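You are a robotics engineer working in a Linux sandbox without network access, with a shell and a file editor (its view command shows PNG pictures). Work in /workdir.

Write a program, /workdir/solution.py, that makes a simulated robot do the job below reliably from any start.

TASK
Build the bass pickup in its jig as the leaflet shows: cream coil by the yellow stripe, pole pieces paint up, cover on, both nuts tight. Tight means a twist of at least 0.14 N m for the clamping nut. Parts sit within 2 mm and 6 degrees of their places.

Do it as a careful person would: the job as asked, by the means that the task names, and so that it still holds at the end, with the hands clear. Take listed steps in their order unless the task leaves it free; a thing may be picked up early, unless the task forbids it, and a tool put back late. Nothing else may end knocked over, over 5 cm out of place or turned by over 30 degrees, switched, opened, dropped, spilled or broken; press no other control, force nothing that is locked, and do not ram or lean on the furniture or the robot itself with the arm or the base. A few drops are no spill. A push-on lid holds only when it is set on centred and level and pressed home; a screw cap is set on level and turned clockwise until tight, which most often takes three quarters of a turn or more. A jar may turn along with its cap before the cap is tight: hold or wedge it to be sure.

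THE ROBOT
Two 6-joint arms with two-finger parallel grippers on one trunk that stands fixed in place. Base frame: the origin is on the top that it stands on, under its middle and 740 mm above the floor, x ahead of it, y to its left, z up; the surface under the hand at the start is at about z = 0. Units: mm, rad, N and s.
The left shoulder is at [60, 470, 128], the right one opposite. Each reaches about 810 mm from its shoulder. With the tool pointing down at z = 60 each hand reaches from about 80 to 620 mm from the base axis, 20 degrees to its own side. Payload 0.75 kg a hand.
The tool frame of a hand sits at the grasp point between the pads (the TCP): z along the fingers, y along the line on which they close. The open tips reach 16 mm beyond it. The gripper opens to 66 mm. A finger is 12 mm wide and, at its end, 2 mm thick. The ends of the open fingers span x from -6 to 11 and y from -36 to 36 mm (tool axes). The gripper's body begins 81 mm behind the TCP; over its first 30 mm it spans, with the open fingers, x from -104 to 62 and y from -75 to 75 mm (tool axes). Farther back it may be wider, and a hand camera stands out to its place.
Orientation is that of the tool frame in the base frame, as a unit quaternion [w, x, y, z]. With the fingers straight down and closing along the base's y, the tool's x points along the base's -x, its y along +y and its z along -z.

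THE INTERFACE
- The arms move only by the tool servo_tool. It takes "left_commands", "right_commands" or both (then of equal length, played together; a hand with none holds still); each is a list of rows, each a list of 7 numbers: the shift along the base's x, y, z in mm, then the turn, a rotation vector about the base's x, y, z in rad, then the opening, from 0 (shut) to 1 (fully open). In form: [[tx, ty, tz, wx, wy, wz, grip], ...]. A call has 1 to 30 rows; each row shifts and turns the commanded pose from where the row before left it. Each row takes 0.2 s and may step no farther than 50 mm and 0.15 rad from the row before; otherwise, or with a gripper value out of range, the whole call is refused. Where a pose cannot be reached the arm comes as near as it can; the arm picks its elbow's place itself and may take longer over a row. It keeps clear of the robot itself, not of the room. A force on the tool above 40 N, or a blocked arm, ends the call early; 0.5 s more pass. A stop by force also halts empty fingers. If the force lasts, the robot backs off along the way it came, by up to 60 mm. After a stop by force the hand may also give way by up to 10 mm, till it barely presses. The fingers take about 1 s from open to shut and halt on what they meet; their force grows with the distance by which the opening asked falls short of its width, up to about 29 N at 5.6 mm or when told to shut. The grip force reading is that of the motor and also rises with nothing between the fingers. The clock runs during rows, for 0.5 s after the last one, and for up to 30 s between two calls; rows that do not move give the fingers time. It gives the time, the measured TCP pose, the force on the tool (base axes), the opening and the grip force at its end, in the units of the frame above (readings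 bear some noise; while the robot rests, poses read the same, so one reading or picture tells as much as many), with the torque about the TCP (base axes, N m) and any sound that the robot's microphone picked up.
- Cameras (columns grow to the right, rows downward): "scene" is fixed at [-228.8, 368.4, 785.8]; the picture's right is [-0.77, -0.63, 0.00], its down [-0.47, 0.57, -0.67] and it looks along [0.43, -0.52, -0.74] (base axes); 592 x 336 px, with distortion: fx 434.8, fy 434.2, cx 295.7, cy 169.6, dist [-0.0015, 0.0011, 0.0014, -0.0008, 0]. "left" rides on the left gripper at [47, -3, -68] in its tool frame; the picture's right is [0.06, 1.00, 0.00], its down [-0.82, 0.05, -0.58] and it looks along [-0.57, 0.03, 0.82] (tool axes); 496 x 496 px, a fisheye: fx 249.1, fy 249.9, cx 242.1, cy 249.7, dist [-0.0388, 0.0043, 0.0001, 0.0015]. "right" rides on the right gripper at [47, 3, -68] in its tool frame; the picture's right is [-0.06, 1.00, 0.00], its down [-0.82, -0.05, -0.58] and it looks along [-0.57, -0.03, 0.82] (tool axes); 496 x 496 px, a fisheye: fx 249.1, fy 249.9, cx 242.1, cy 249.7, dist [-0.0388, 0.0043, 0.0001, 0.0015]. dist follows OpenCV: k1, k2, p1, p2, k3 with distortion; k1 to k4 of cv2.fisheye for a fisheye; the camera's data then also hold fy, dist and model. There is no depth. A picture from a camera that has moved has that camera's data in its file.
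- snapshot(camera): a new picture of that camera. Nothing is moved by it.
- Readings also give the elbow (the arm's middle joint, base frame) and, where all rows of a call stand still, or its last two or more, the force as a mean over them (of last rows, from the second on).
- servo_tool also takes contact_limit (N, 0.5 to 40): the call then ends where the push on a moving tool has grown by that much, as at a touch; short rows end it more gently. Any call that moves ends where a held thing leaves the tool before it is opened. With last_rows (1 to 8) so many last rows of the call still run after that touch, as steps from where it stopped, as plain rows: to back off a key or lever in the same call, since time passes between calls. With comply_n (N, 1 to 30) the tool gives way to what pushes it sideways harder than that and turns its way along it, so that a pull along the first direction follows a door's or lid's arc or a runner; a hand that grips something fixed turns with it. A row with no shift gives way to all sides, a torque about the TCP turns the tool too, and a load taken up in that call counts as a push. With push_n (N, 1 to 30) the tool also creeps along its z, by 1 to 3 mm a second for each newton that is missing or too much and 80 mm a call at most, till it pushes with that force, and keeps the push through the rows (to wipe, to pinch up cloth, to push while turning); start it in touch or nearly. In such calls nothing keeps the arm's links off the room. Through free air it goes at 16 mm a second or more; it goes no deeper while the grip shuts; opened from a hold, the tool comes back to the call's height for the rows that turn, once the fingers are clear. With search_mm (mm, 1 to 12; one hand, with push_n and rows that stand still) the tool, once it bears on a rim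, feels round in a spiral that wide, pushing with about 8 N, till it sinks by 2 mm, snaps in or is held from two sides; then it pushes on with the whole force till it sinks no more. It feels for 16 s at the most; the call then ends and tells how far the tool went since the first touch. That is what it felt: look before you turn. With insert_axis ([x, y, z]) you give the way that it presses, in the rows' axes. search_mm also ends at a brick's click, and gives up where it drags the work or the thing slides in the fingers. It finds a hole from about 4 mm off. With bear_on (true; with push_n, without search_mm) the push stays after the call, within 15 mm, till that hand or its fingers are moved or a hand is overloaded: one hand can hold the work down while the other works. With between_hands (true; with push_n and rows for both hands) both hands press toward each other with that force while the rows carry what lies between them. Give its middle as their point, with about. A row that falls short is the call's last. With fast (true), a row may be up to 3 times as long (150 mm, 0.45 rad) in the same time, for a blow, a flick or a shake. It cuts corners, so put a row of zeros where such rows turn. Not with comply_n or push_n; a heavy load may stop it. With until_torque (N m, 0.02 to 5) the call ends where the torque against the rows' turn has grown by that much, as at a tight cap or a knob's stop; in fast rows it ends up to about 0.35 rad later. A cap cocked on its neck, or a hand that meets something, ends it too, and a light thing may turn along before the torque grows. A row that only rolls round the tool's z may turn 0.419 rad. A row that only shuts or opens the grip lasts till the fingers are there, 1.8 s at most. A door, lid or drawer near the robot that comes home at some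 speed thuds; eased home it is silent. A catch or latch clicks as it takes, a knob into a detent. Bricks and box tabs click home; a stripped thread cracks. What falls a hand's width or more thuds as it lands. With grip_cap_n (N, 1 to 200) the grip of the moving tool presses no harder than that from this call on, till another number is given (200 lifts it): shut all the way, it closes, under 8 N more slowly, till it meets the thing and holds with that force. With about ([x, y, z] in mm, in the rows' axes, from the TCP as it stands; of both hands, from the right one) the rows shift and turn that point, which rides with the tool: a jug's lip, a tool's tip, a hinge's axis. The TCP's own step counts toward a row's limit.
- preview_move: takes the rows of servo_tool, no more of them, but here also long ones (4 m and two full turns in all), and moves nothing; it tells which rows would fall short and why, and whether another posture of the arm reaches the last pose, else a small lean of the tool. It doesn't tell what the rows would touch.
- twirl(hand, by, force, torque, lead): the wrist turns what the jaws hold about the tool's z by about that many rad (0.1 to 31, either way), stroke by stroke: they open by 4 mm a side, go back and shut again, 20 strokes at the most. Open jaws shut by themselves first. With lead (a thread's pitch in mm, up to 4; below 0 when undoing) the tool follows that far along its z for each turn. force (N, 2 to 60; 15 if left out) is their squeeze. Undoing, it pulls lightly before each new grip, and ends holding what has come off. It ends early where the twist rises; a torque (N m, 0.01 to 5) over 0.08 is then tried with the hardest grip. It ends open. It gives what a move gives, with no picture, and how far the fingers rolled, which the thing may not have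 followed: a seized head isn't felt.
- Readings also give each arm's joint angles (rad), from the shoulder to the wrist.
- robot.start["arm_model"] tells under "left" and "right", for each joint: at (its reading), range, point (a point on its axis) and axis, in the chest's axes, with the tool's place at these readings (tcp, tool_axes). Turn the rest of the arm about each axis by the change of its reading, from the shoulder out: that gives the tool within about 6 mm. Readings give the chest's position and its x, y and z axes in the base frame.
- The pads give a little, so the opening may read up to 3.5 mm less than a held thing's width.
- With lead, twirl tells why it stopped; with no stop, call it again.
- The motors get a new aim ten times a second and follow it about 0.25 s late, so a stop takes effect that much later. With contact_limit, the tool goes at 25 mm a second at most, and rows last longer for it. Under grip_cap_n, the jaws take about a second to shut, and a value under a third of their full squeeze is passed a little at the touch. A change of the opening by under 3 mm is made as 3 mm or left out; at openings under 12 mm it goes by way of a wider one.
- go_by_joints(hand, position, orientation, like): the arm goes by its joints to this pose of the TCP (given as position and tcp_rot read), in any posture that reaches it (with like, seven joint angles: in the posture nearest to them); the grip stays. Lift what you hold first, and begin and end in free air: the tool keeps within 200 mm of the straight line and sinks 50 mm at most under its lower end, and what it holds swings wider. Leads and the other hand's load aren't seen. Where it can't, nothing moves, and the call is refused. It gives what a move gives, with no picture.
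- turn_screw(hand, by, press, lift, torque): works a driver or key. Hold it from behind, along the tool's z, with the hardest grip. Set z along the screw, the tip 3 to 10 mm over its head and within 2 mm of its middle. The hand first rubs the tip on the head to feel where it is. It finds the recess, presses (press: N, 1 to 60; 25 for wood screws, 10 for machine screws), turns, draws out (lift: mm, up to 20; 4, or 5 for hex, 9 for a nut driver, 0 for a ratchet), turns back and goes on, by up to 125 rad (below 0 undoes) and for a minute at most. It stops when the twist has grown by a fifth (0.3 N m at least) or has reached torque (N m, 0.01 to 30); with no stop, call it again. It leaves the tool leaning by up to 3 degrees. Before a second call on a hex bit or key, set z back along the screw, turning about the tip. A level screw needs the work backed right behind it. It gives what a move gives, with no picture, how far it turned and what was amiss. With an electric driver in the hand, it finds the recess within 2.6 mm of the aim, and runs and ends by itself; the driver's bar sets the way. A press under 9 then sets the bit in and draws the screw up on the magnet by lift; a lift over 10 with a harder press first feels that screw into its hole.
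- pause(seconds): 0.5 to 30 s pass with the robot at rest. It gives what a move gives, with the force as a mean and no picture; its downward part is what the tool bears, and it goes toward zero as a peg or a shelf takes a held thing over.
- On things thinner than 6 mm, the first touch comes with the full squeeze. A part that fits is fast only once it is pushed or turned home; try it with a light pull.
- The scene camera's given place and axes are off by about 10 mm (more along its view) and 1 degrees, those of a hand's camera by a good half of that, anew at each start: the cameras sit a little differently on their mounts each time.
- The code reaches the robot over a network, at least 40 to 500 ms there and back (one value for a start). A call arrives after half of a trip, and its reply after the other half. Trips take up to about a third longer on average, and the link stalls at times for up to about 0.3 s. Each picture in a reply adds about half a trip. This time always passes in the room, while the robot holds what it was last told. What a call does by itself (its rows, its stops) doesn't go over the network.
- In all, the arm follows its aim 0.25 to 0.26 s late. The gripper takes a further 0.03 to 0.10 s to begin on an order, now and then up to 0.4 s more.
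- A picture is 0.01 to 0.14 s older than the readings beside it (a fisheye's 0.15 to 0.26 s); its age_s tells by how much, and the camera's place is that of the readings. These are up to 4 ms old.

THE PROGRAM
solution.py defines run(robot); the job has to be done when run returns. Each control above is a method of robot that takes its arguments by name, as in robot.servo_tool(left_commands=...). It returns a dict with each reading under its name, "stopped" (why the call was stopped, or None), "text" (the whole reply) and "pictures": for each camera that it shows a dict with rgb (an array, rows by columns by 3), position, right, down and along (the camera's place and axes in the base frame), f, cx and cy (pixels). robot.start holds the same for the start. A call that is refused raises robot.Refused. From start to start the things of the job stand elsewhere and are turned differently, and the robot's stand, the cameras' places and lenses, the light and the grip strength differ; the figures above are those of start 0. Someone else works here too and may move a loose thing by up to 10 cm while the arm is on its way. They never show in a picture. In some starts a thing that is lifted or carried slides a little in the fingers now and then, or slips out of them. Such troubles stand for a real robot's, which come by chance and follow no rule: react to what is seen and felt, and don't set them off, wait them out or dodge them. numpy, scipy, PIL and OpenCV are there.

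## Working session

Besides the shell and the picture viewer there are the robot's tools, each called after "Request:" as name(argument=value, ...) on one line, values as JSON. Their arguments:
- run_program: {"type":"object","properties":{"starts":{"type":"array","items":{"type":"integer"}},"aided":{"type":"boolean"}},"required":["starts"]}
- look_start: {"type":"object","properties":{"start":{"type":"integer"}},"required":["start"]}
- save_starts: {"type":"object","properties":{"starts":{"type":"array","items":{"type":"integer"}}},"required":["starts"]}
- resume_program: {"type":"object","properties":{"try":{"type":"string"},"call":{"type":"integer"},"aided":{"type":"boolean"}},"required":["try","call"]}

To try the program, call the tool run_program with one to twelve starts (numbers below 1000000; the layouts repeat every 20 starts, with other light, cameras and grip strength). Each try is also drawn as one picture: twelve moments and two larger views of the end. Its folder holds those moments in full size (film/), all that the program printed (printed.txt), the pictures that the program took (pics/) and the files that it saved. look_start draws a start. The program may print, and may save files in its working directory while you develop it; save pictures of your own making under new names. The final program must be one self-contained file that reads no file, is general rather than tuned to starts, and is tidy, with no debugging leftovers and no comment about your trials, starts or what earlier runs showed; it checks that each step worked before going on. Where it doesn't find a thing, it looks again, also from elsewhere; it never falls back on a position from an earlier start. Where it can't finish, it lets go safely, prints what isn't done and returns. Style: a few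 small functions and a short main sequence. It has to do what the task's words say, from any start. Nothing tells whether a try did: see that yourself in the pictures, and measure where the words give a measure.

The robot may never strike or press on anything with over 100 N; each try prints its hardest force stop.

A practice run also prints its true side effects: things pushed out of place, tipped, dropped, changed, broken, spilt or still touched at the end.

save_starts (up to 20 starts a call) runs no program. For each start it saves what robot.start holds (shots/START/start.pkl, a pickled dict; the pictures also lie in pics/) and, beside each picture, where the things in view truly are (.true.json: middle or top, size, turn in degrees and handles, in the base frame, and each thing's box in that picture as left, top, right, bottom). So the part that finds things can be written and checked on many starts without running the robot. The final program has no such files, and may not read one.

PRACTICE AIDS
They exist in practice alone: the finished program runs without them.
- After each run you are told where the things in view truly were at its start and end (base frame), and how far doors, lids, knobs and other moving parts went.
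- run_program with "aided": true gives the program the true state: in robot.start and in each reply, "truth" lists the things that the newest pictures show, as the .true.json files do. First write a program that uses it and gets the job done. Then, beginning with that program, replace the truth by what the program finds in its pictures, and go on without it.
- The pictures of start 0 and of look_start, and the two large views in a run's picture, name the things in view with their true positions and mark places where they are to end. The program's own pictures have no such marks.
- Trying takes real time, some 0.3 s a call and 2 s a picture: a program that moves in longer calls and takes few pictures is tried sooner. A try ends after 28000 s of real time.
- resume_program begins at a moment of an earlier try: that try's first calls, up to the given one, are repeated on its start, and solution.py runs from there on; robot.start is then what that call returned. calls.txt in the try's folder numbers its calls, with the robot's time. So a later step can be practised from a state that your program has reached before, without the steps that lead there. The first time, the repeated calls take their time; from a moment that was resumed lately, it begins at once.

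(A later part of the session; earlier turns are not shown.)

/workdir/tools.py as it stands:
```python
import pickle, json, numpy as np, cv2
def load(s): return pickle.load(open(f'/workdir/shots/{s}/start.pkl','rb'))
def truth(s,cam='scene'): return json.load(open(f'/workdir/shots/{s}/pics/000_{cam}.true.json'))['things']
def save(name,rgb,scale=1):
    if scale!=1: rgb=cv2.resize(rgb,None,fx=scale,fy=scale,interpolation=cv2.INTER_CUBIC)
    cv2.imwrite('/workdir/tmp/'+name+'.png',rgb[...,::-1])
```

View /workdir/tmp/a.png

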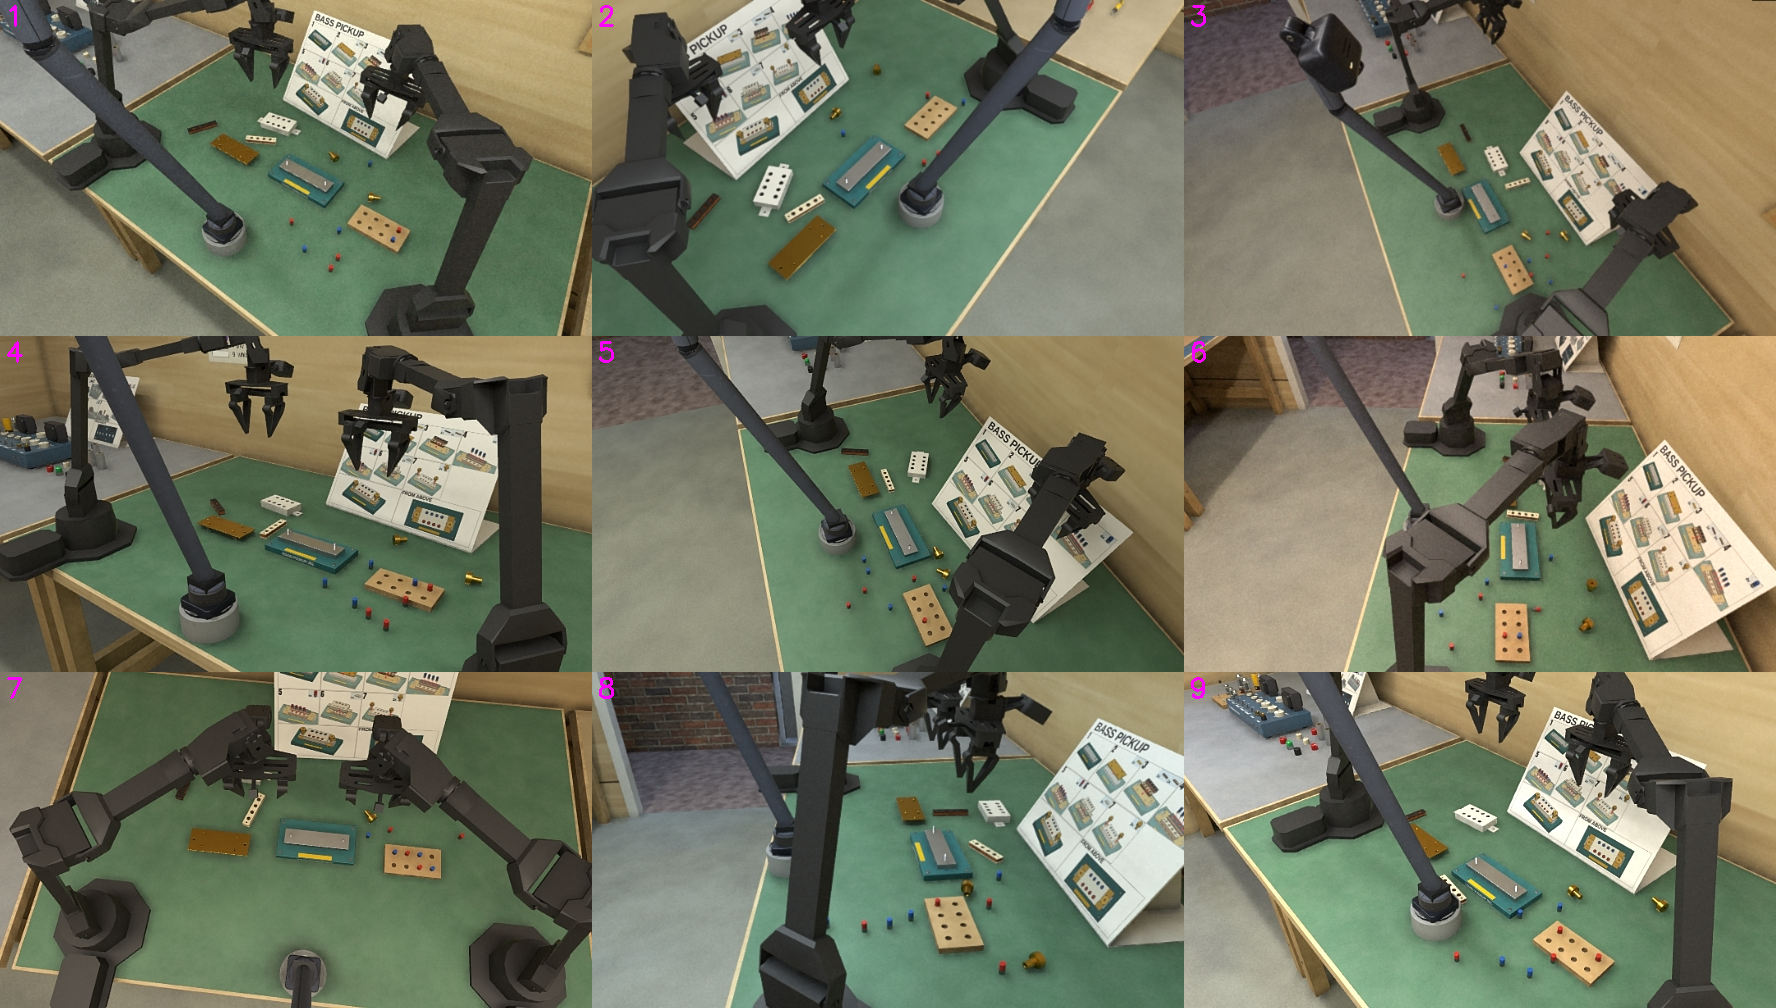

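View /workdir/tmp/b.png

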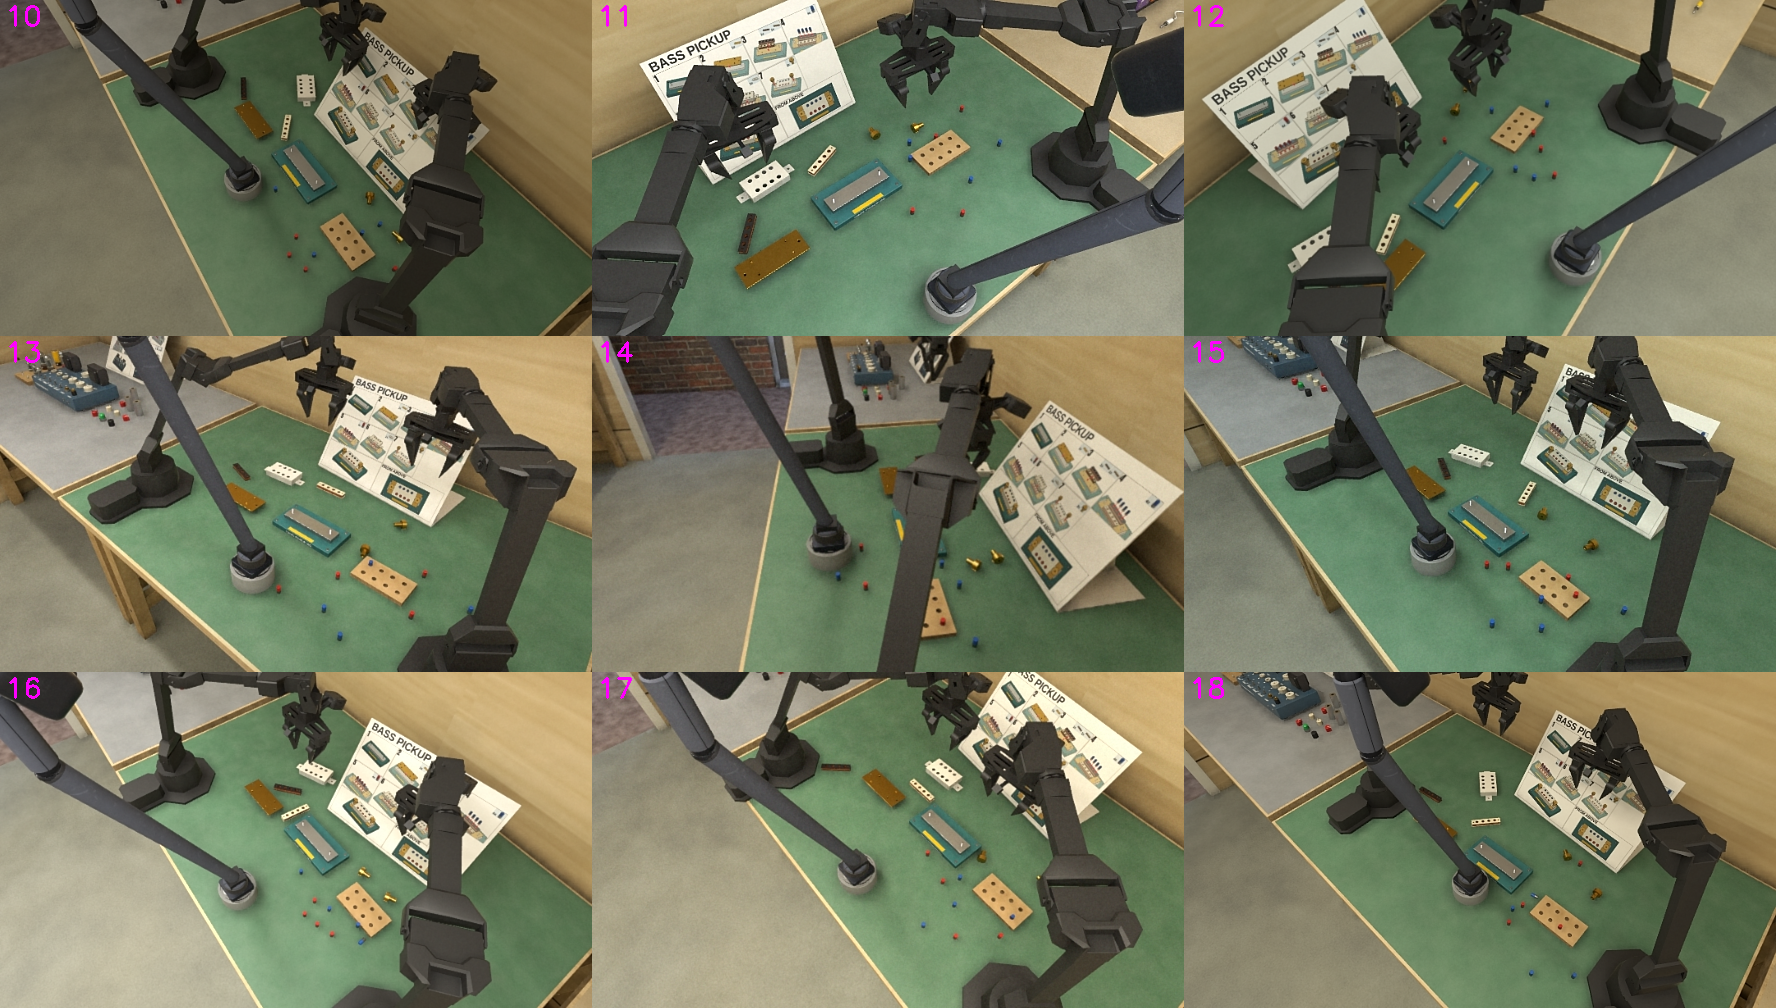

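```bash
cd /workdir; cat > solution.py <<'E'
import numpy as np, time, os, pickle
from scipy.spatial.transform import Rotation as Rot
def rot(q): return Rot.from_quat([q[1],q[2],q[3],q[0]]).as_matrix()
DOWN=np.diag([-1.,1,-1])
def run(robot):
    print(os.getcwd(), os.listdir('.'), os.path.exists('/workdir/tools.py'))
    print(dir(robot))
    s=robot.start
    print(s.keys())
    print(s.get('truth'))
    cmd={h:(np.array(s[h+'_position']),rot(s[h+'_tcp_rot'])) for h in ('left','right')}
    def go(h,p,R,g=1):
        p0,R0=cmd[h]; d=np.array(p)-p0; w=Rot.from_matrix(R@R0.T).as_rotvec()
        n=int(max(1,np.ceil(np.linalg.norm(d)/30),np.ceil(np.linalg.norm(w)/0.12)))
        t=time.time()
        r=robot.servo_tool(**{h+'_commands':[[*(d/n),*(w/n),g]]*n})
        cmd[h]=(np.array(p,float),R)
        print('go',h,p,round(time.time()-t,2),list(r['pictures']),r.keys()); print(r['text'])
        return r
    def snap(c):
        t=time.time(); r=robot.snapshot(camera=c); print('snap',round(time.time()-t,2),r.keys(),r['text'], {k:v for k,v in r['pictures'][c].items() if k!='rgb'}); return r
    Ry=lambda a:Rot.from_euler('y',a,degrees=True).as_matrix()
    go('left',[300,200,220],DOWN)
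    go('right',[430,-100,220],Ry(-15)@DOWN); snap('right')
    go('right',[460,0,200],Ry(-20)@DOWN); snap('right')
    go('right',[460,-200,200],Ry(-20)@DOWN); snap('right')
    go('right',[240,-50,120],DOWN); snap('right')
    go('right',[330,-231,50],DOWN); snap('right')
    go('right',[220,-300,70],DOWN); snap('right')
    go('left',[233,185,70],DOWN); snap('left')
    go('left',[400,140,80],DOWN); snap('left')
E
```

```text
(no output)
```

Request:
run_program(starts=[0], aided=true)

```text
start 0: the program ran to its end; ended at 19 s after 17 calls; force stops 0; side effects: none; picture: runs/003_start0/film.png
truly, at the start (base frame, mm): pickup baseplate middle [233.0, 185.0, 18.0], turned -90.0 degrees; pickup coil middle [416.0, 22.0, 6.0], turned 140.0 degrees; pole piece middle [73.0, -230.0, 10.0], turned -43.0 degrees; pole piece middle [144.0, -315.0, 10.0], turned 14.0 degrees; pole piece middle [153.0, -176.0, 10.0], turned 116.0 degrees; pole piece middle [191.0, -347.0, 10.0], turned -127.0 degrees; pickup coil middle [317.0, 140.0, 6.0], turned 90.0 degrees; pole piece middle [173.0, -229.0, 10.0], turned 5.0 degrees; pole piece middle [222.0, -330.0, 14.0], turned -90.0 degrees; pole piece middle [205.0, -193.0, 10.0], turned 113.0 degrees; pole piece middle [114.0, -221.0, 10.0], turned 143.0 degrees; pickup cover middle [426.0, 152.0, 10.0], turned -117.0 degrees; clamping nut middle [379.0, -98.0, 11.0], turned -174.0 degrees; clamping nut middle [330.0, -231.0, 11.0], turned 122.0 degrees; leaflet middle [602.0, -106.0, 133.0], turned -90.0 degrees
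truly, at the end (base frame, mm): pickup baseplate middle [233.0, 185.0, 18.0], turned -90.0 degrees; pickup coil middle [416.0, 22.0, 6.0], turned 140.0 degrees; pole piece middle [73.0, -230.0, 10.0], turned -43.0 degrees; pole piece middle [144.0, -315.0, 10.0], turned 14.0 degrees; pole piece middle [153.0, -176.0, 10.0], turned 116.0 degrees; pole piece middle [191.0, -347.0, 10.0], turned -127.0 degrees; pickup coil middle [317.0, 140.0, 6.0], turned 90.0 degrees; pole piece middle [173.0, -229.0, 10.0], turned 5.0 degrees; pole piece middle [222.0, -330.0, 14.0], turned -90.0 degrees; pole piece middle [205.0, -193.0, 10.0], turned 113.0 degrees; pole piece middle [114.0, -221.0, 10.0], turned 143.0 degrees; pickup cover middle [426.0, 152.0, 10.0], turned -117.0 degrees; clamping nut middle [379.0, -98.0, 11.0], turned -174.0 degrees; clamping nut middle [330.0, -231.0, 11.0], turned 122.0 degrees; leaflet middle [602.0, -106.0, 133.0], turned -90.0 degrees
13.1, 427.0]
right_position: [208.6, -335.2, 77.2]
right_tcp_rot: [-0.015, 0.0, 1.0, 0.001]
right_ft_force: [7.5, 5.7, -2.4]
right_ft_torque: [0.15, -0.22, 0.03]
right_gripper_width: 66.0
right_finger_force: 0.0
right_joint angles: [0.716, -0.374, 0.0, 2.475, 0.024, 1.061, 0.703]
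right_elbow: [19.0, -505.3, 428.9]
left joints allow a turn about the tool's z of: [4.014, -1.92]
chest position: [0.0, 0.1, 127.8]
chest axes: [[1.0, 0.0, 0.0], [0.0, 1.0, 0.0], [0.0, 0.0, 1.0]]
snap 0.57 dict_keys(['stopped', 'text', 'taken', 'truth', 'pictures']) taken {'position': array([184.9, 183.7, 148.1]), 'right': array([-0.0613,  0.998 , -0.0161]), 'down': array([0.8095, 0.0592, 0.5841]), 'along': array([ 0.5839,  0.0228, -0.8115]), 'f': 249.1, 'cx': 242.1, 'cy': 249.7, 'fy': 249.9, 'dist': array([-0.0388,  0.0043,  0.0001,  0.0015]), 'model': 'fisheye', 'age_s': 0.224}
go left [400, 140, 80] 0.45 [] dict_keys(['stopped', 'text', 'time', 'left_position', 'left_tcp_rot', 'left_ft_force', 'left_ft_torque', 'left_gripper_width', 'left_finger_force', 'left_joint angles', 'left_elbow', 'right_position', 'right_tcp_rot', 'right_ft_force', 'right_ft_torque', 'right_gripper_width', 'right_finger_force', 'right_joint angles', 'right_elbow', "left joints allow a turn about the tool's z of", 'chest position', 'chest axes', 'truth', 'pictures'])
time: 18.4
left_position: [394.7, 142.6, 84.1]
left_tcp_rot: [0.003, 0.0, 1.0, -0.003]
left_ft_force: [-9.9, 8.5, -2.1]
left_ft_torque: [-0.14, -0.19, 0.01]
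left_gripper_width: 66.0
left_finger_force: 0.2
left_joint angles: [0.775, 0.436, 0.0, 1.442, 0.0, 1.255, 0.775]
left_elbow: [188.9, 342.8, 375.0]
right_position: [208.3, -335.4, 77.1]
right_tcp_rot: [-0.015, 0.0, 1.0, 0.001]
right_ft_force: [6.2, 4.5, -2.7]
right_ft_torque: [0.11, -0.18, 0.04]
right_gripper_width: 66.0
right_finger_force: 0.1
right_joint angles: [0.716, -0.374, 0.0, 2.477, 0.024, 1.061, 0.703]
right_elbow: [19.0, -505.3, 428.9]
left joints allow a turn about the tool's z of: [3.84, -2.269]
chest position: [0.0, 0.1, 127.8]
chest axes: [[1.0, 0.0, 0.0], [0.0, 1.0, 0.0], [0.0, 0.0, 1.0]]
snap 0.65 dict_keys(['stopped', 'text', 'taken', 'truth', 'pictures']) taken {'position': array([348.3, 139.5, 152.7]), 'right': array([-0.0599,  0.9982, -0.0059]), 'down': array([0.8135, 0.0522, 0.5792]), 'along': array([ 0.5784,  0.0299, -0.8152]), 'f': 249.1, 'cx': 242.1, 'cy': 249.7, 'fy': 249.9, 'dist': array([-0.0388,  0.0043,  0.0001,  0.0015]), 'model': 'fisheye', 'age_s': 0.223}
```

```bash
cd /workdir; ls -R runs/003_start0; cat runs/003_start0/calls.txt; head -c 1500 runs/003_start0/printed.txt; echo; grep -n -E "^go|^(left|right)_position|tcp_rot" runs/003_start0/printed.txt | cut -c1-70; python3 -c "
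from tools import *
import glob
fs=sorted(glob.glob('runs/003_start0/pics/*.png'));print(fs)
"
```

```text
runs/003_start0:
calls.txt
film
film.png
pics
printed.txt
solution.py

runs/003_start0/film:
00_0s.png
01_0s.png
02_7s.png
03_7s.png
04_7s.png
05_12s.png
06_12s.png
07_18s.png
08_18s.png
09_18s.png
10_19s.png
11_19s.png

runs/003_start0/pics:
000_left.json
000_left.png
000_right.json
000_right.png
000_scene.json
000_scene.png
003_right.json
003_right.png
005_right.json
005_right.png
008_right.json
008_right.png
010_right.json
010_right.png
013_right.json
013_right.png
015_right.json
015_right.png
017_left.json
017_left.png
020_left.json
020_left.png
1 1.4 s servo_tool
2 3.3 s servo_tool
3 3.4 s snapshot
4 4.9 s servo_tool
5 5.0 s snapshot
6 7.2 s servo_tool
7 7.3 s snapshot
8 10.1 s servo_tool
9 10.2 s snapshot
10 12.5 s servo_tool
11 12.6 s snapshot
12 14.3 s servo_tool
13 14.5 s snapshot
14 16.4 s servo_tool
15 16.5 s snapshot
16 18.4 s servo_tool
17 18.6 s snapshot
/workdir/runs/003_start0 ['.link', 'solution.py', 'printed.txt', 'pics'] True
['Refused', '__class__', '__delattr__', '__dict__', '__dir__', '__doc__', '__eq__', '__firstlineno__', '__format__', '__ge__', '__getattr__', '__getattribute__', '__getstate__', '__gt__', '__hash__', '__init__', '__init_subclass__', '__le__', '__lt__', '__module__', '__ne__', '__new__', '__reduce__', '__reduce_ex__', '__repr__', '__setattr__', '__sizeof__', '__static_attributes__', '__str__', '__subclasshook__', '__weakref__', '_answer', '_n', 'start']
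dict_keys(['stopped', 'text', 'time', 'left_position', 'left_tcp_rot', 'left_ft_force', 'left_ft_torque', 'left_gripper_width', 'left_finger_force', 'left_joint angles', 'left_elbow', 'right_position', 'right_tcp_rot', 'right_ft_force', 'right_ft_torque', 'right_gripper_width', 'right_finger_force', 'right_joint angles', 'right_elbow', 'chest position', 'chest axes', 'truth', 'pictures', 'arm_model'])
[{'name': 'pickup baseplate', 'centre': [233.0, 185.0, 18.0], 'size': [146.0, 57.0, 8.0], 'yaw': -90.0, 'tilt': 0, 'foot_top_z': [14.0, 22.0]}, {'name': 'pickup coil', 'centre': [416.0, 22.0, 6.0], 'size': [92.0, 18.0, 12.0], 'yaw': 140.0, 'tilt': 0, 'foot_top_z': [0.0, 12.0]}, {'name': 'pole piece', 'centre': [73.0, -230.0, 10.0], 'size': [10.0, 10.0, 20.0], 'yaw': -43.0, 'tilt': 0, 'foot_top_z': [0.0, 20.0]}, {'name': 'pole piece', 'centre': [144.0, -315.0, 10.0], 'size': [10.0, 10.0, 20.0], 'yaw': 14.0, 'tilt': 0, 'foot_top_z': [0.0, 20.0]}, {'name': 
3:dict_keys(['stopped', 'text', 'time', 'left_position', 'left_tcp_rot
5:go left [300, 200, 220] 0.38 [] dict_keys(['stopped', 'text', 'time'
7:left_position: [300.5, 196.0, 218.7]
8:left_tcp_rot: [-0.005, 0.002, 1.0, 0.006]
15:right_position: [300.9, -187.0, 254.5]
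16:right_tcp_rot: [-0.003, 0.0, 1.0, -0.003]
26:go right [430, -100, 220] 0.47 [] dict_keys(['stopped', 'text', 'ti
28:left_position: [300.0, 197.0, 218.3]
29:left_tcp_rot: [-0.005, 0.002, 1.0, 0.006]
36:right_position: [426.8, -101.5, 219.8]
37:right_tcp_rot: [0.127, -0.002, 0.992, 0.001]
48:go right [460, 0, 200] 0.42 [] dict_keys(['stopped', 'text', 'time'
50:left_position: [300.0, 197.2, 218.2]
51:left_tcp_rot: [-0.005, 0.002, 1.0, 0.006]
58:right_position: [449.8, -33.5, 208.7]
59:right_tcp_rot: [0.163, -0.001, 0.987, 0.007]
71:go right [460, -200, 200] 0.58 [] dict_keys(['stopped', 'text', 'ti
73:left_position: [299.9, 197.4, 218.3]
74:left_tcp_rot: [-0.005, 0.002, 1.0, 0.006]
81:right_position: [450.0, -232.4, 194.3]
82:right_tcp_rot: [0.15, -0.004, 0.989, -0.005]
93:go right [240, -50, 120] 0.76 [] dict_keys(['stopped', 'text', 'tim
95:left_position: [299.5, 197.9, 218.2]
96:left_tcp_rot: [-0.005, 0.002, 1.0, 0.006]
103:right_position: [229.3, -89.0, 127.9]
104:right_tcp_rot: [-0.009, 0.0, 1.0, 0.001]
115:go right [330, -231, 50] 0.55 [] dict_keys(['stopped', 'text', 'ti
117:left_position: [299.5, 198.1, 218.3]
118:left_tcp_rot: [-0.005, 0.001, 1.0, 0.006]
125:right_position: [316.0, -266.0, 50.9]
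126:right_tcp_rot: [-0.022, 0.0, 1.0, -0.004]
137:go right [220, -300, 70] 0.44 [] dict_keys(['stopped', 'text', 'ti
139:left_position: [299.4, 198.2, 218.4]
140:left_tcp_rot: [-0.004, 0.001, 1.0, 0.005]
147:right_position: [209.7, -334.7, 77.1]
148:right_tcp_rot: [-0.014, 0.001, 1.0, 0.001]
159:go left [233, 185, 70] 0.53 [] dict_keys(['stopped', 'text', 'time
161:left_position: [233.0, 185.9, 80.9]
162:left_tcp_rot: [0.006, -0.001, 1.0, -0.008]
169:right_position: [208.6, -335.2, 77.2]
170:right_tcp_rot: [-0.015, 0.0, 1.0, 0.001]
181:go left [400, 140, 80] 0.45 [] dict_keys(['stopped', 'text', 'time
183:left_position: [394.7, 142.6, 84.1]
184:left_tcp_rot: [0.003, 0.0, 1.0, -0.003]
191:right_position: [208.3, -335.4, 77.1]
192:right_tcp_rot: [-0.015, 0.0, 1.0, 0.001]
['runs/003_start0/pics/000_left.png', 'runs/003_start0/pics/000_right.png', 'runs/003_start0/pics/000_scene.png', 'runs/003_start0/pics/003_right.png', 'runs/003_start0/pics/005_right.png', 'runs/003_start0/pics/008_right.png', 'runs/003_start0/pics/010_right.png', 'runs/003_start0/pics/013_right.png', 'runs/003_start0/pics/015_right.png', 'runs/003_start0/pics/017_left.png', 'runs/003_start0/pics/020_left.png']
```

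```bash
cd /workdir; sed -n 48,70p runs/003_start0/printed.txt | cut -c1-400; python3 -c "
from tools import *
import glob
fs=sorted(glob.glob('runs/003_start0/pics/*.png'))[3:]
ims=[cv2.imread(f)[::-1,::-1,::-1] for f in fs]
save('a',np.hstack(ims[:2]),2)
save('b',np.vstack([np.hstack([ims[3],ims[4]]),np.hstack([ims[6],ims[7]])]),2)
"
```

```text
go right [460, 0, 200] 0.42 [] dict_keys(['stopped', 'text', 'time', 'left_position', 'left_tcp_rot', 'left_ft_force', 'left_ft_torque', 'left_gripper_width', 'left_finger_force', 'left_joint angles', 'left_elbow', 'right_position', 'right_tcp_rot', 'right_ft_force', 'right_ft_torque', 'right_gripper_width', 'right_finger_force', 'right_joint angles', 'right_elbow', 'right hand out of reach, appro
time: 4.9
left_position: [300.0, 197.2, 218.2]
left_tcp_rot: [-0.005, 0.002, 1.0, 0.006]
left_ft_force: [6.3, -8.1, 3.1]
left_ft_torque: [0.17, 0.16, 0.02]
left_gripper_width: 66.0
left_finger_force: 0.0
left_joint angles: [0.85, 0.024, 0.0, 1.576, 0.0, 1.559, 0.845]
left_elbow: [104.2, 420.1, 426.8]
right_position: [449.8, -33.5, 208.7]
right_tcp_rot: [0.163, -0.001, 0.987, 0.007]
right_ft_force: [-2.8, -4.0, -0.1]
right_ft_torque: [0.23, -0.09, 0.07]
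right_gripper_width: 66.0
right_finger_force: 0.0
right_joint angles: [0.927, 0.88, 0.0, 0.264, -0.257, 1.778, 0.843]
right_elbow: [222.0, -255.0, 272.9]
right hand out of reach, approached as far as the arm can: row 3 (row 3: the arm is stretched; short by 10.0 mm and 0.0 rad)
right joints allow a turn about the tool's z of: [2.094, -3.84]
chest position: [0.0, 0.1, 127.8]
chest axes: [[1.0, 0.0, 0.0], [0.0, 1.0, 0.0], [0.0, 0.0, 1.0]]
snap 0.54 dict_keys(['stopped', 'text', 'taken', 'truth', 'pictures']) taken {'position': array([383.3, -31.6, 258.5]), 'right': array([0.0526, 0.9981, 0.0325]), 'down': array([ 0.5883, -0.0573,  0.8067]), 'along': array([ 0.807 , -0.0234, -0.5901]), 'f': 249.1, 'cx': 242.1, 'cy': 249.7, 'fy': 249.9, 'dist': array([-0.0388,  0.0043,  0.0001,  0.0015]), 'model': 'fisheye', 'age_s': 0.212}
```

View /workdir/tmp/a.png

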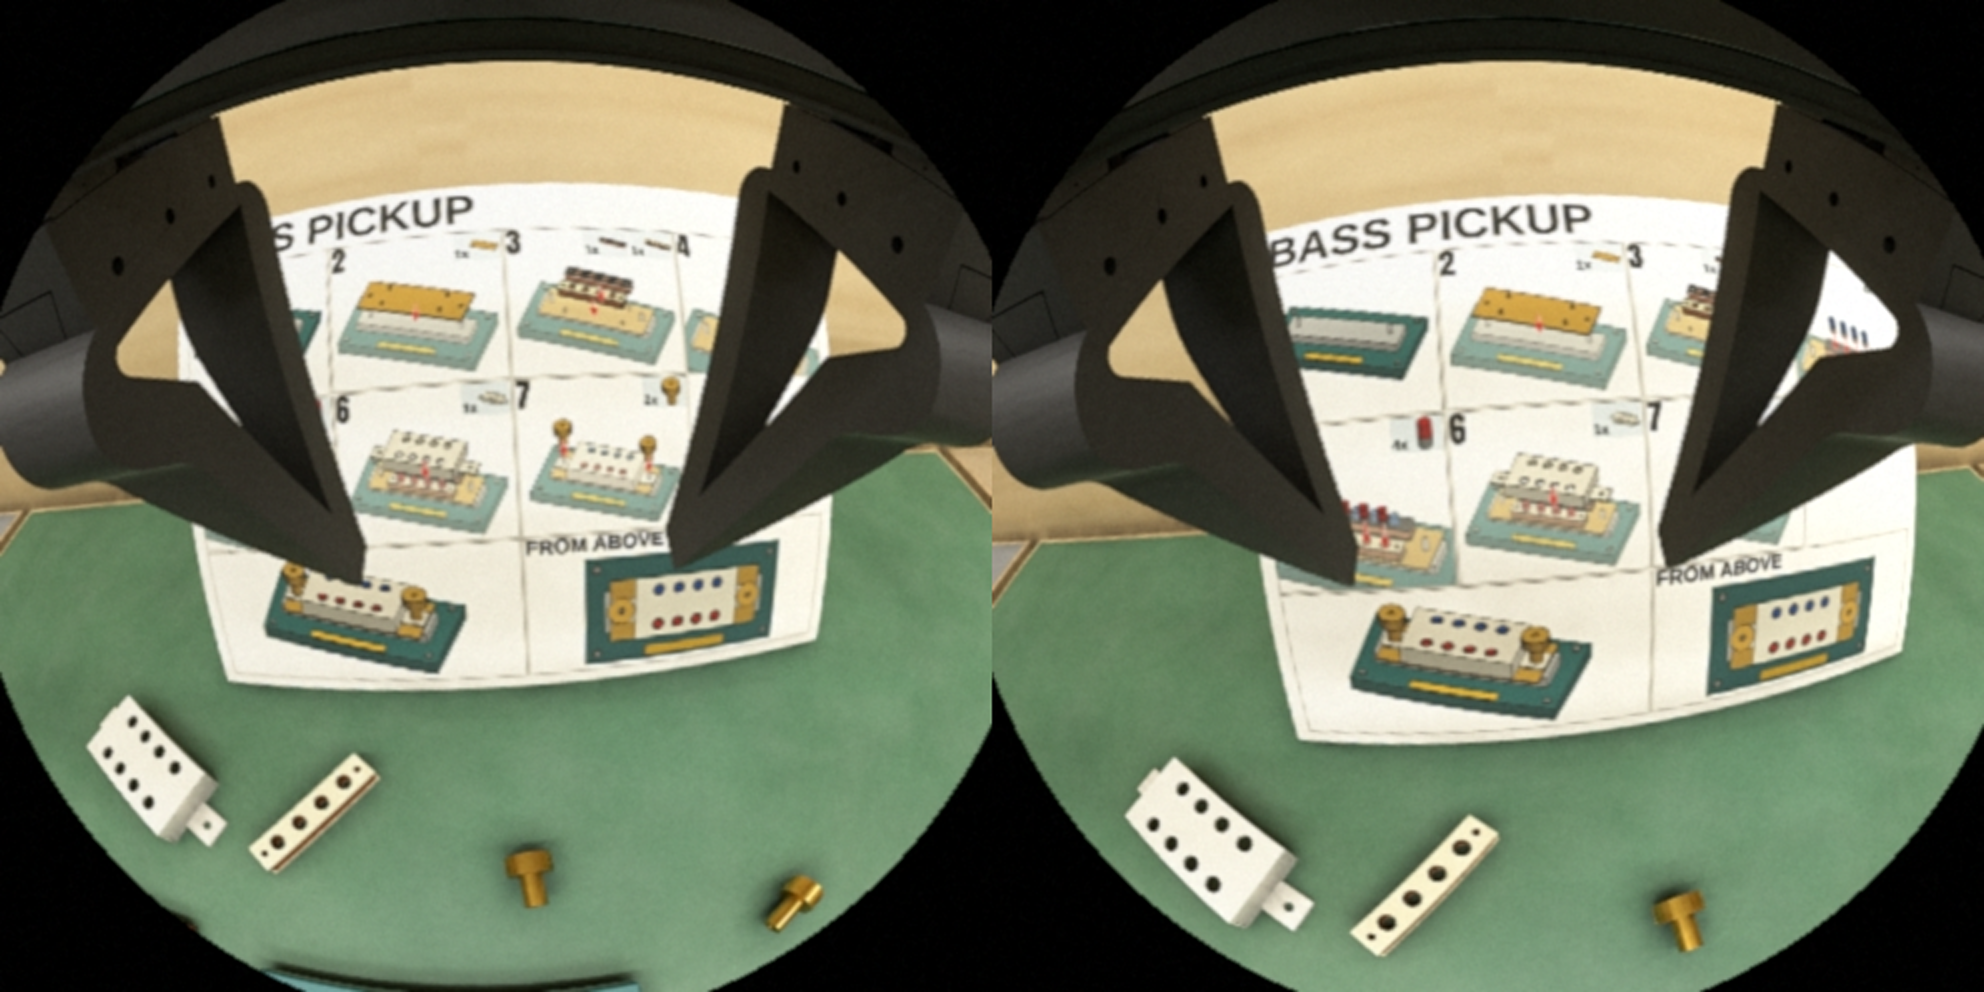

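View /workdir/tmp/b.png

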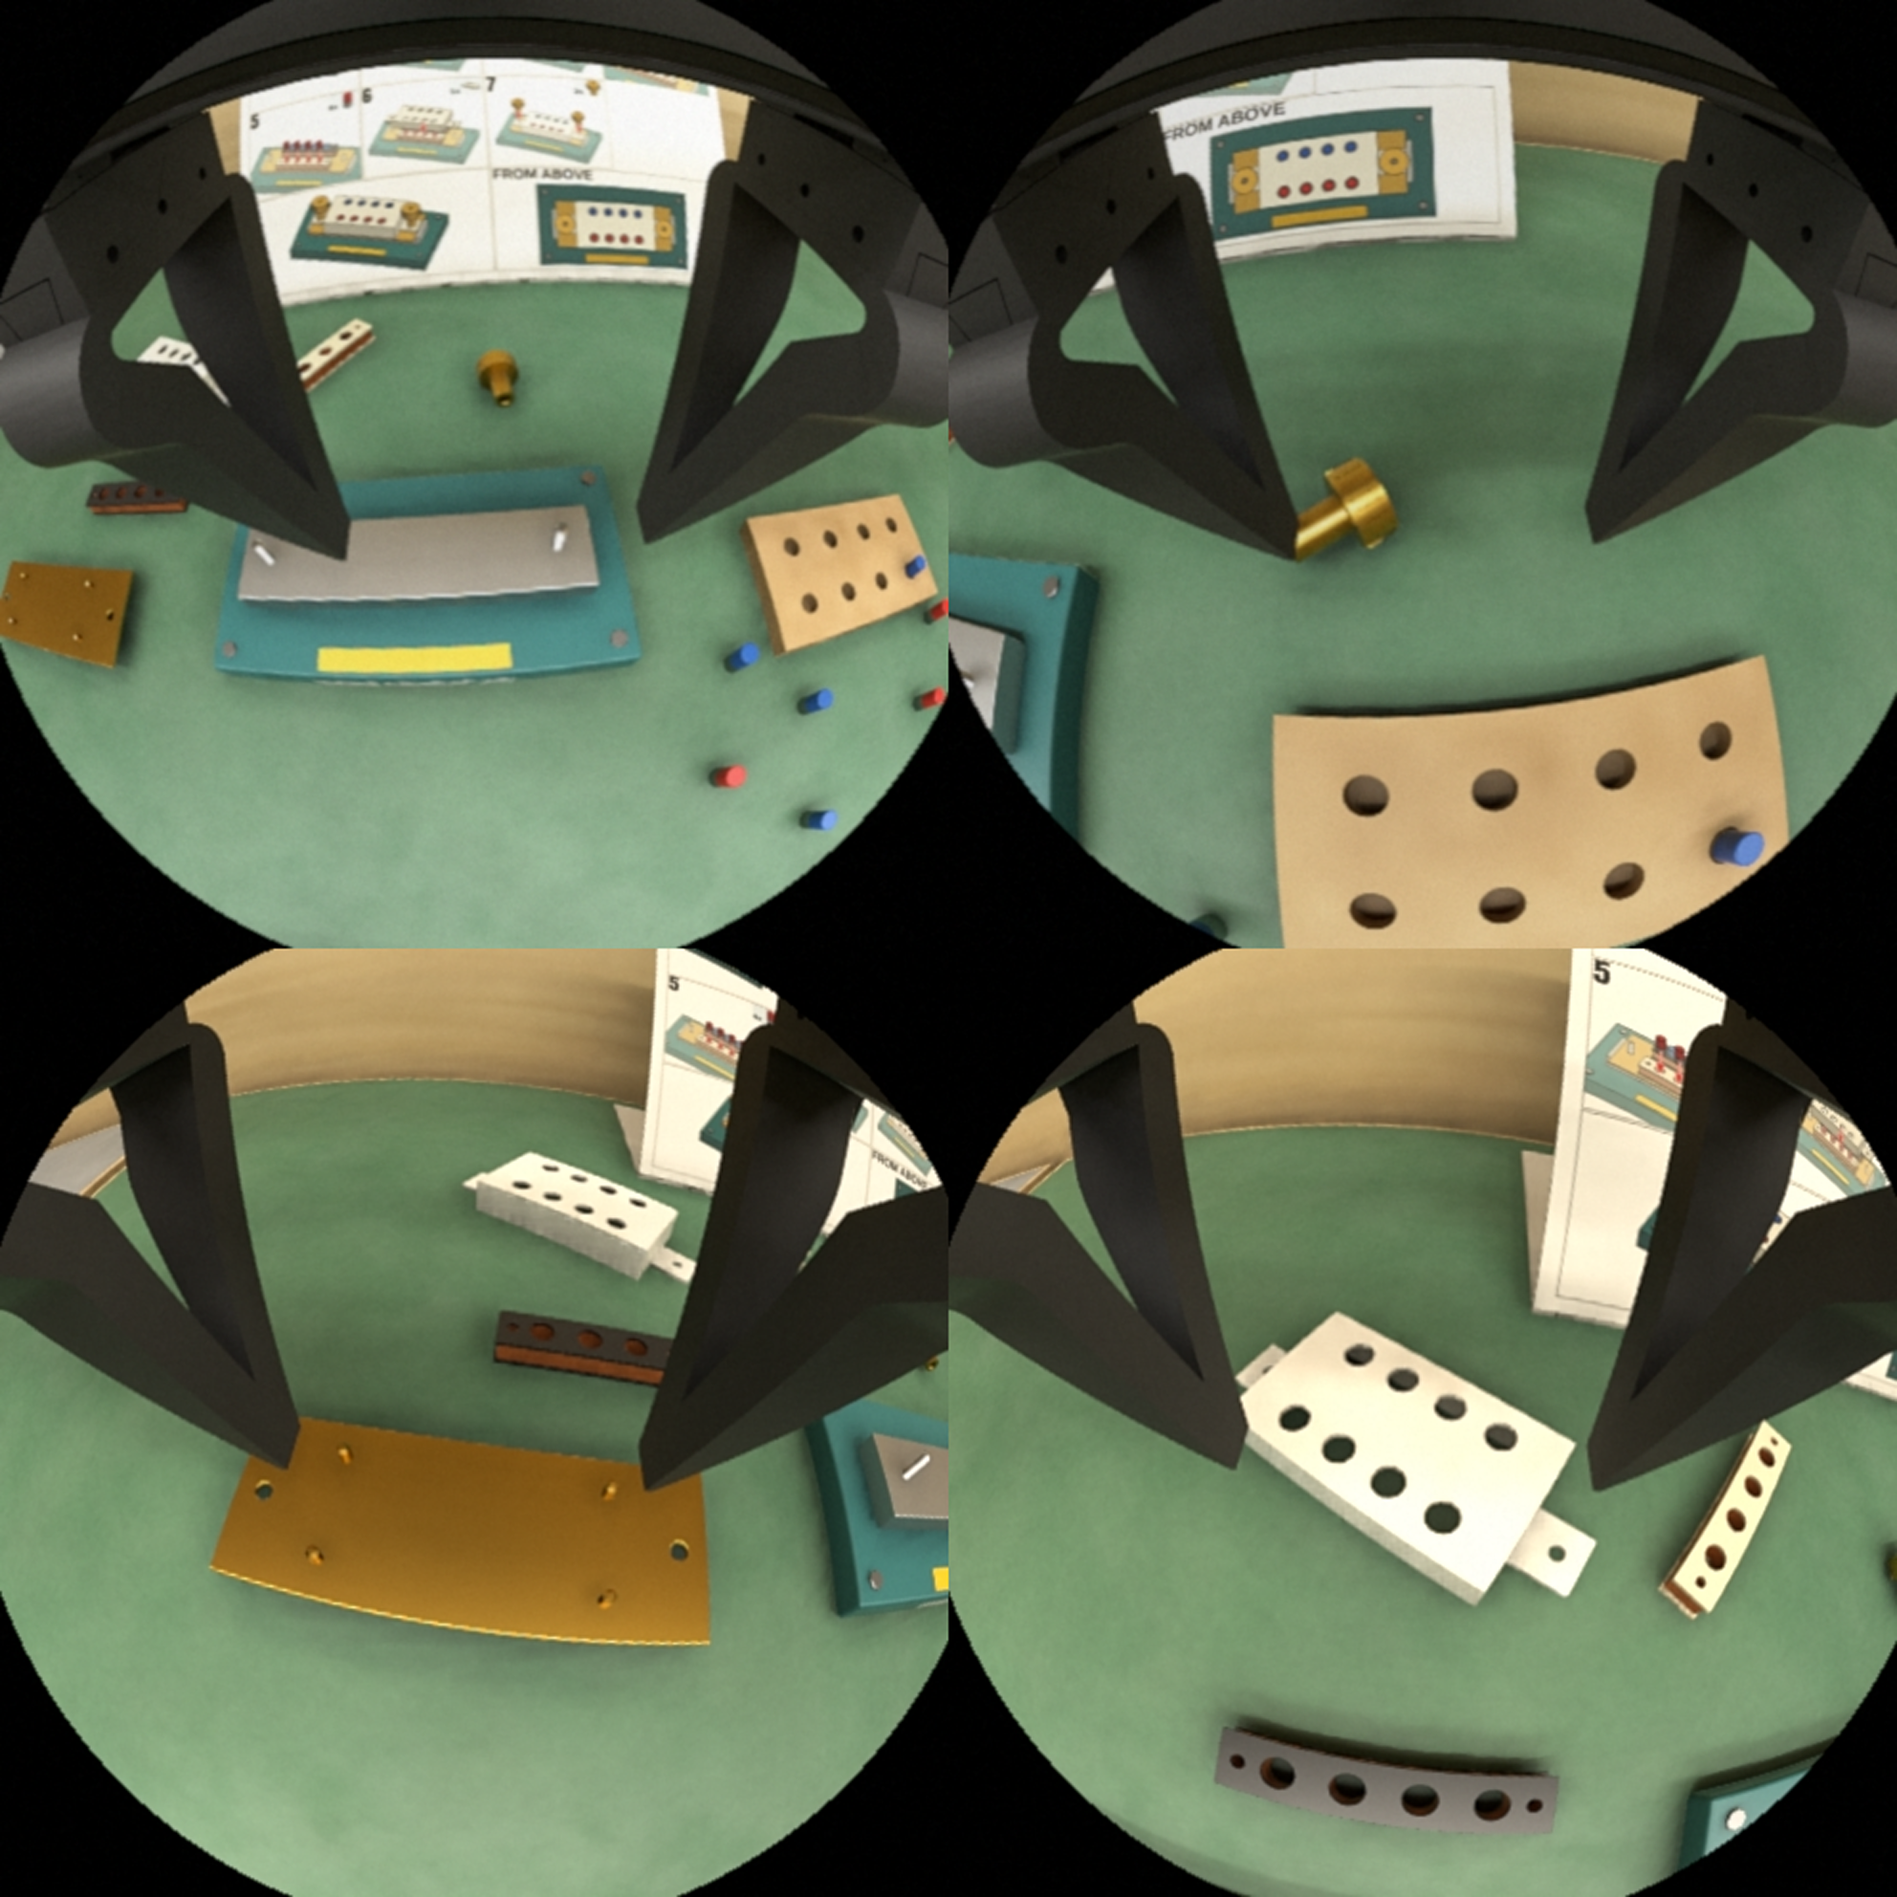

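```bash
cd /workdir; python3 -c "
from tools import *
from scipy.spatial.transform import Rotation as Rot
np.set_printoptions(precision=3,suppress=True,linewidth=200)
def rot(q): return Rot.from_quat([q[1],q[2],q[3],q[0]]).as_matrix()
for i in range(20):
    s=load(i)
    o=[]
    for h in ['left','right']:
        c=s['pictures'][h]; R=rot(s[h+'_tcp_rot']); p=np.array(s[h+'_position'])
        o.append('%s %s %s f %.1f %.1f c %.1f %.1f %s %s'%(np.round(R.T@(c['position']-p),1),np.round(R.T@c['along'],2),np.round(R.T@c['right'],2),c['f'],c['fy'],c['cx'],c['cy'],c['dist'][:2],c['rgb'].shape[:2]))
    c=s['pictures']['scene']
    print(i,o[0],'|',o[1][:45],'|',c['position'],c['f'],c['rgb'].shape[:2],s['chest position'],s['arm_model']['left']['point'][1])
ims=[load(i)['pictures'][h]['rgb'][::-1,::-1] for i in (1,2,3,4,5,7) for h in ('left','right')]
save('a',np.vstack([np.hstack(ims[r*4:r*4+4]) for r in range(3)]))
"
```

```text
0 [ 46.9  -3.2 -68.3] [-0.57  0.03  0.82] [ 0.06  1.   -0.  ] f 249.1 249.9 c 242.1 249.7 [-0.039  0.004] (496, 496) | [ 47.    2.7 -69. ] [-0.57 -0.03  0.82] [-0.0 | [-228.8  368.4  785.8] 434.8 (336, 592) [0.0, 0.1, 127.8] [60.0, 470.0, 0.0]
1 [ 47.   -3.  -68.4] [-0.57  0.04  0.82] [ 0.06  1.   -0.  ] f 249.1 249.9 c 242.1 249.7 [-0.039  0.004] (496, 496) | [ 47.    2.7 -69.1] [-0.57 -0.03  0.82] [-0.0 | [-289.8 -410.6  769.4] 363.0 (336, 592) [0.0, -0.0, 128.0] [60.0, 470.0, 0.0]
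2 [ 47.3  -2.9 -68. ] [-0.57  0.04  0.82] [ 0.06  1.   -0.  ] f 249.1 249.9 c 242.1 249.7 [-0.039  0.004] (496, 496) | [ 47.4   2.4 -68.7] [-0.57 -0.03  0.82] [-0.0 | [-265.9  456.4  881.3] 451.6 (336, 592) [-0.0, 0.1, 127.8] [60.0, 470.0, 0.0]
3 [ 46.7  -2.8 -68.4] [-0.57  0.03  0.82] [0.06 1.   0.  ] f 249.1 249.9 c 242.1 249.7 [-0.039  0.004] (496, 496) | [ 47.3   2.7 -68.8] [-0.57 -0.03  0.82] [-0.0 | [-109.8 -463.1  970.3] 292.6 (336, 592) [0.1, -0.1, 128.0] [60.0, 470.0, 0.0]
4 [ 46.9  -2.7 -68.8] [-0.57  0.03  0.82] [0.06 1.   0.  ] f 249.1 249.9 c 242.1 249.7 [-0.039  0.004] (496, 496) | [ 47.    2.8 -68.8] [-0.57 -0.04  0.82] [-0.0 | [-411.7 -487.9  488.7] 451.6 (336, 592) [-0.1, -0.0, 128.0] [60.0, 470.0, 0.0]
5 [ 47.4  -2.9 -68. ] [-0.57  0.03  0.82] [0.06 1.   0.  ] f 249.1 249.9 c 242.1 249.7 [-0.039  0.004] (496, 496) | [ 47.1   2.9 -68.9] [-0.57 -0.03  0.82] [-0.0 | [ -64.6 -568.3  830.2] 357.6 (336, 592) [0.2, -0.0, 127.9] [60.0, 470.0, 0.0]
6 [ 46.8  -2.8 -68.5] [-0.57  0.03  0.82] [0.06 1.   0.  ] f 249.1 249.9 c 242.1 249.7 [-0.039  0.004] (496, 496) | [ 46.9   3.1 -68.7] [-0.57 -0.04  0.82] [-0.0 | [ 185.4 -706.   791.2] 375.7 (336, 592) [-0.0, 0.0, 127.9] [60.0, 470.0, 0.0]
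7 [ 46.5  -2.8 -68.4] [-0.57  0.03  0.82] [0.06 1.   0.  ] f 249.1 249.9 c 242.1 249.7 [-0.039  0.004] (496, 496) | [ 46.9   2.5 -68.8] [-0.57 -0.03  0.82] [-0.0 | [-37.8   3.1 980.1] 419.2 (336, 592) [-0.2, -0.0, 127.9] [60.0, 470.0, 0.0]
8 [ 47.1  -3.2 -68.4] [-0.57  0.03  0.82] [0.06 1.   0.  ] f 249.1 249.9 c 242.1 249.7 [-0.039  0.004] (496, 496) | [ 46.7   2.7 -68.8] [-0.58 -0.03  0.82] [-0.0 | [ 131.8 -832.6  492.6] 451.6 (336, 592) [-0.1, -0.1, 128.0] [60.0, 470.0, 0.0]
9 [ 46.7  -3.1 -68.4] [-0.58  0.03  0.82] [ 0.06  1.   -0.  ] f 249.1 249.9 c 242.1 249.7 [-0.039  0.004] (496, 496) | [ 46.9   2.8 -68.9] [-0.57 -0.03  0.82] [-0.0 | [-362.9 -534.4  679.4] 449.2 (336, 592) [0.0, -0.1, 128.2] [60.0, 470.0, 0.0]
10 [ 47.1  -3.  -68.3] [-0.57  0.03  0.82] [0.06 1.   0.  ] f 249.1 249.9 c 242.1 249.7 [-0.039  0.004] (496, 496) | [ 47.2   2.6 -68.8] [-0.57 -0.03  0.82] [-0.0 | [-166.5 -484.4  868.7] 355.7 (336, 592) [0.0, -0.2, 127.8] [60.0, 470.0, 0.0]
11 [ 47.5  -2.8 -68.4] [-0.57  0.04  0.82] [ 0.06  1.   -0.  ] f 249.1 249.9 c 242.1 249.7 [-0.039  0.004] (496, 496) | [ 47.8   2.8 -68.2] [-0.57 -0.04  0.82] [-0.0 | [-163.8  307.7  878.2] 451.6 (336, 592) [-0.0, -0.2, 127.9] [60.0, 470.0, 0.0]
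12 [ 46.8  -3.1 -68.4] [-0.57  0.04  0.82] [ 0.06  1.   -0.  ] f 249.1 249.9 c 242.1 249.7 [-0.039  0.004] (496, 496) | [ 47.    2.9 -68.7] [-0.57 -0.04  0.82] [-0.0 | [-73.6 417.2 874.7] 451.6 (336, 592) [-0.1, 0.0, 128.1] [60.0, 470.0, 0.0]
13 [ 47.1  -3.  -68.5] [-0.57  0.04  0.82] [ 0.06  1.   -0.  ] f 249.1 249.9 c 242.1 249.7 [-0.039  0.004] (496, 496) | [ 46.9   2.6 -69.1] [-0.57 -0.03  0.82] [-0.0 | [-393.6 -469.7  692.1] 396.8 (336, 592) [0.0, 0.1, 128.1] [60.0, 470.0, 0.0]
14 [ 46.8  -2.7 -68.4] [-0.57  0.03  0.82] [0.06 1.   0.  ] f 249.1 249.9 c 242.1 249.7 [-0.039  0.004] (496, 496) | [ 47.1   2.5 -68.8] [-0.57 -0.04  0.82] [-0.0 | [  44.6 -664.7  615.2] 382.2 (336, 592) [-0.0, 0.1, 128.0] [60.0, 470.0, 0.0]
15 [ 46.9  -3.  -68.1] [-0.57  0.04  0.82] [ 0.06  1.   -0.  ] f 249.1 249.9 c 242.1 249.7 [-0.039  0.004] (496, 496) | [ 46.9   3.1 -69. ] [-0.58 -0.03  0.82] [-0.0 | [-329.9 -510.8  701.7] 405.5 (336, 592) [-0.1, -0.1, 128.1] [60.0, 470.0, 0.0]
16 [ 47.3  -2.7 -68.4] [-0.57  0.04  0.82] [ 0.06  1.   -0.  ] f 249.1 249.9 c 242.1 249.7 [-0.039  0.004] (496, 496) | [ 47.1   3.  -69.2] [-0.57 -0.03  0.82] [-0.0 | [ -91.1 -401.1  868.6] 342.8 (336, 592) [0.1, 0.1, 128.0] [60.0, 470.0, 0.0]
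17 [ 47.2  -3.2 -68.6] [-0.57  0.04  0.82] [ 0.06  1.   -0.  ] f 249.1 249.9 c 242.1 249.7 [-0.039  0.004] (496, 496) | [ 46.8   2.5 -68.8] [-0.57 -0.03  0.82] [-0.0 | [-193.4 -378.9  883.5] 364.9 (336, 592) [0.0, 0.0, 128.1] [60.0, 470.0, 0.0]
18 [ 46.7  -2.9 -68.4] [-0.57  0.04  0.82] [ 0.06  1.   -0.  ] f 249.1 249.9 c 242.1 249.7 [-0.039  0.004] (496, 496) | [ 47.2   3.  -68.7] [-0.57 -0.03  0.82] [-0.0 | [-324.3 -331.3  847.7] 344.4 (336, 592) [-0.2, -0.0, 127.9] [60.0, 470.0, 0.0]
19 [ 46.9  -2.9 -68.4] [-0.57  0.04  0.82] [0.06 1.   0.  ] f 249.1 249.9 c 242.1 249.7 [-0.039  0.004] (496, 496) | [ 47.2   2.8 -68.6] [-0.58 -0.04  0.82] [-0.0 | [  49.3  148.1 1050.2] 417.8 (336, 592) [0.1, -0.0, 127.9] [60.0, 470.0, 0.0]
```

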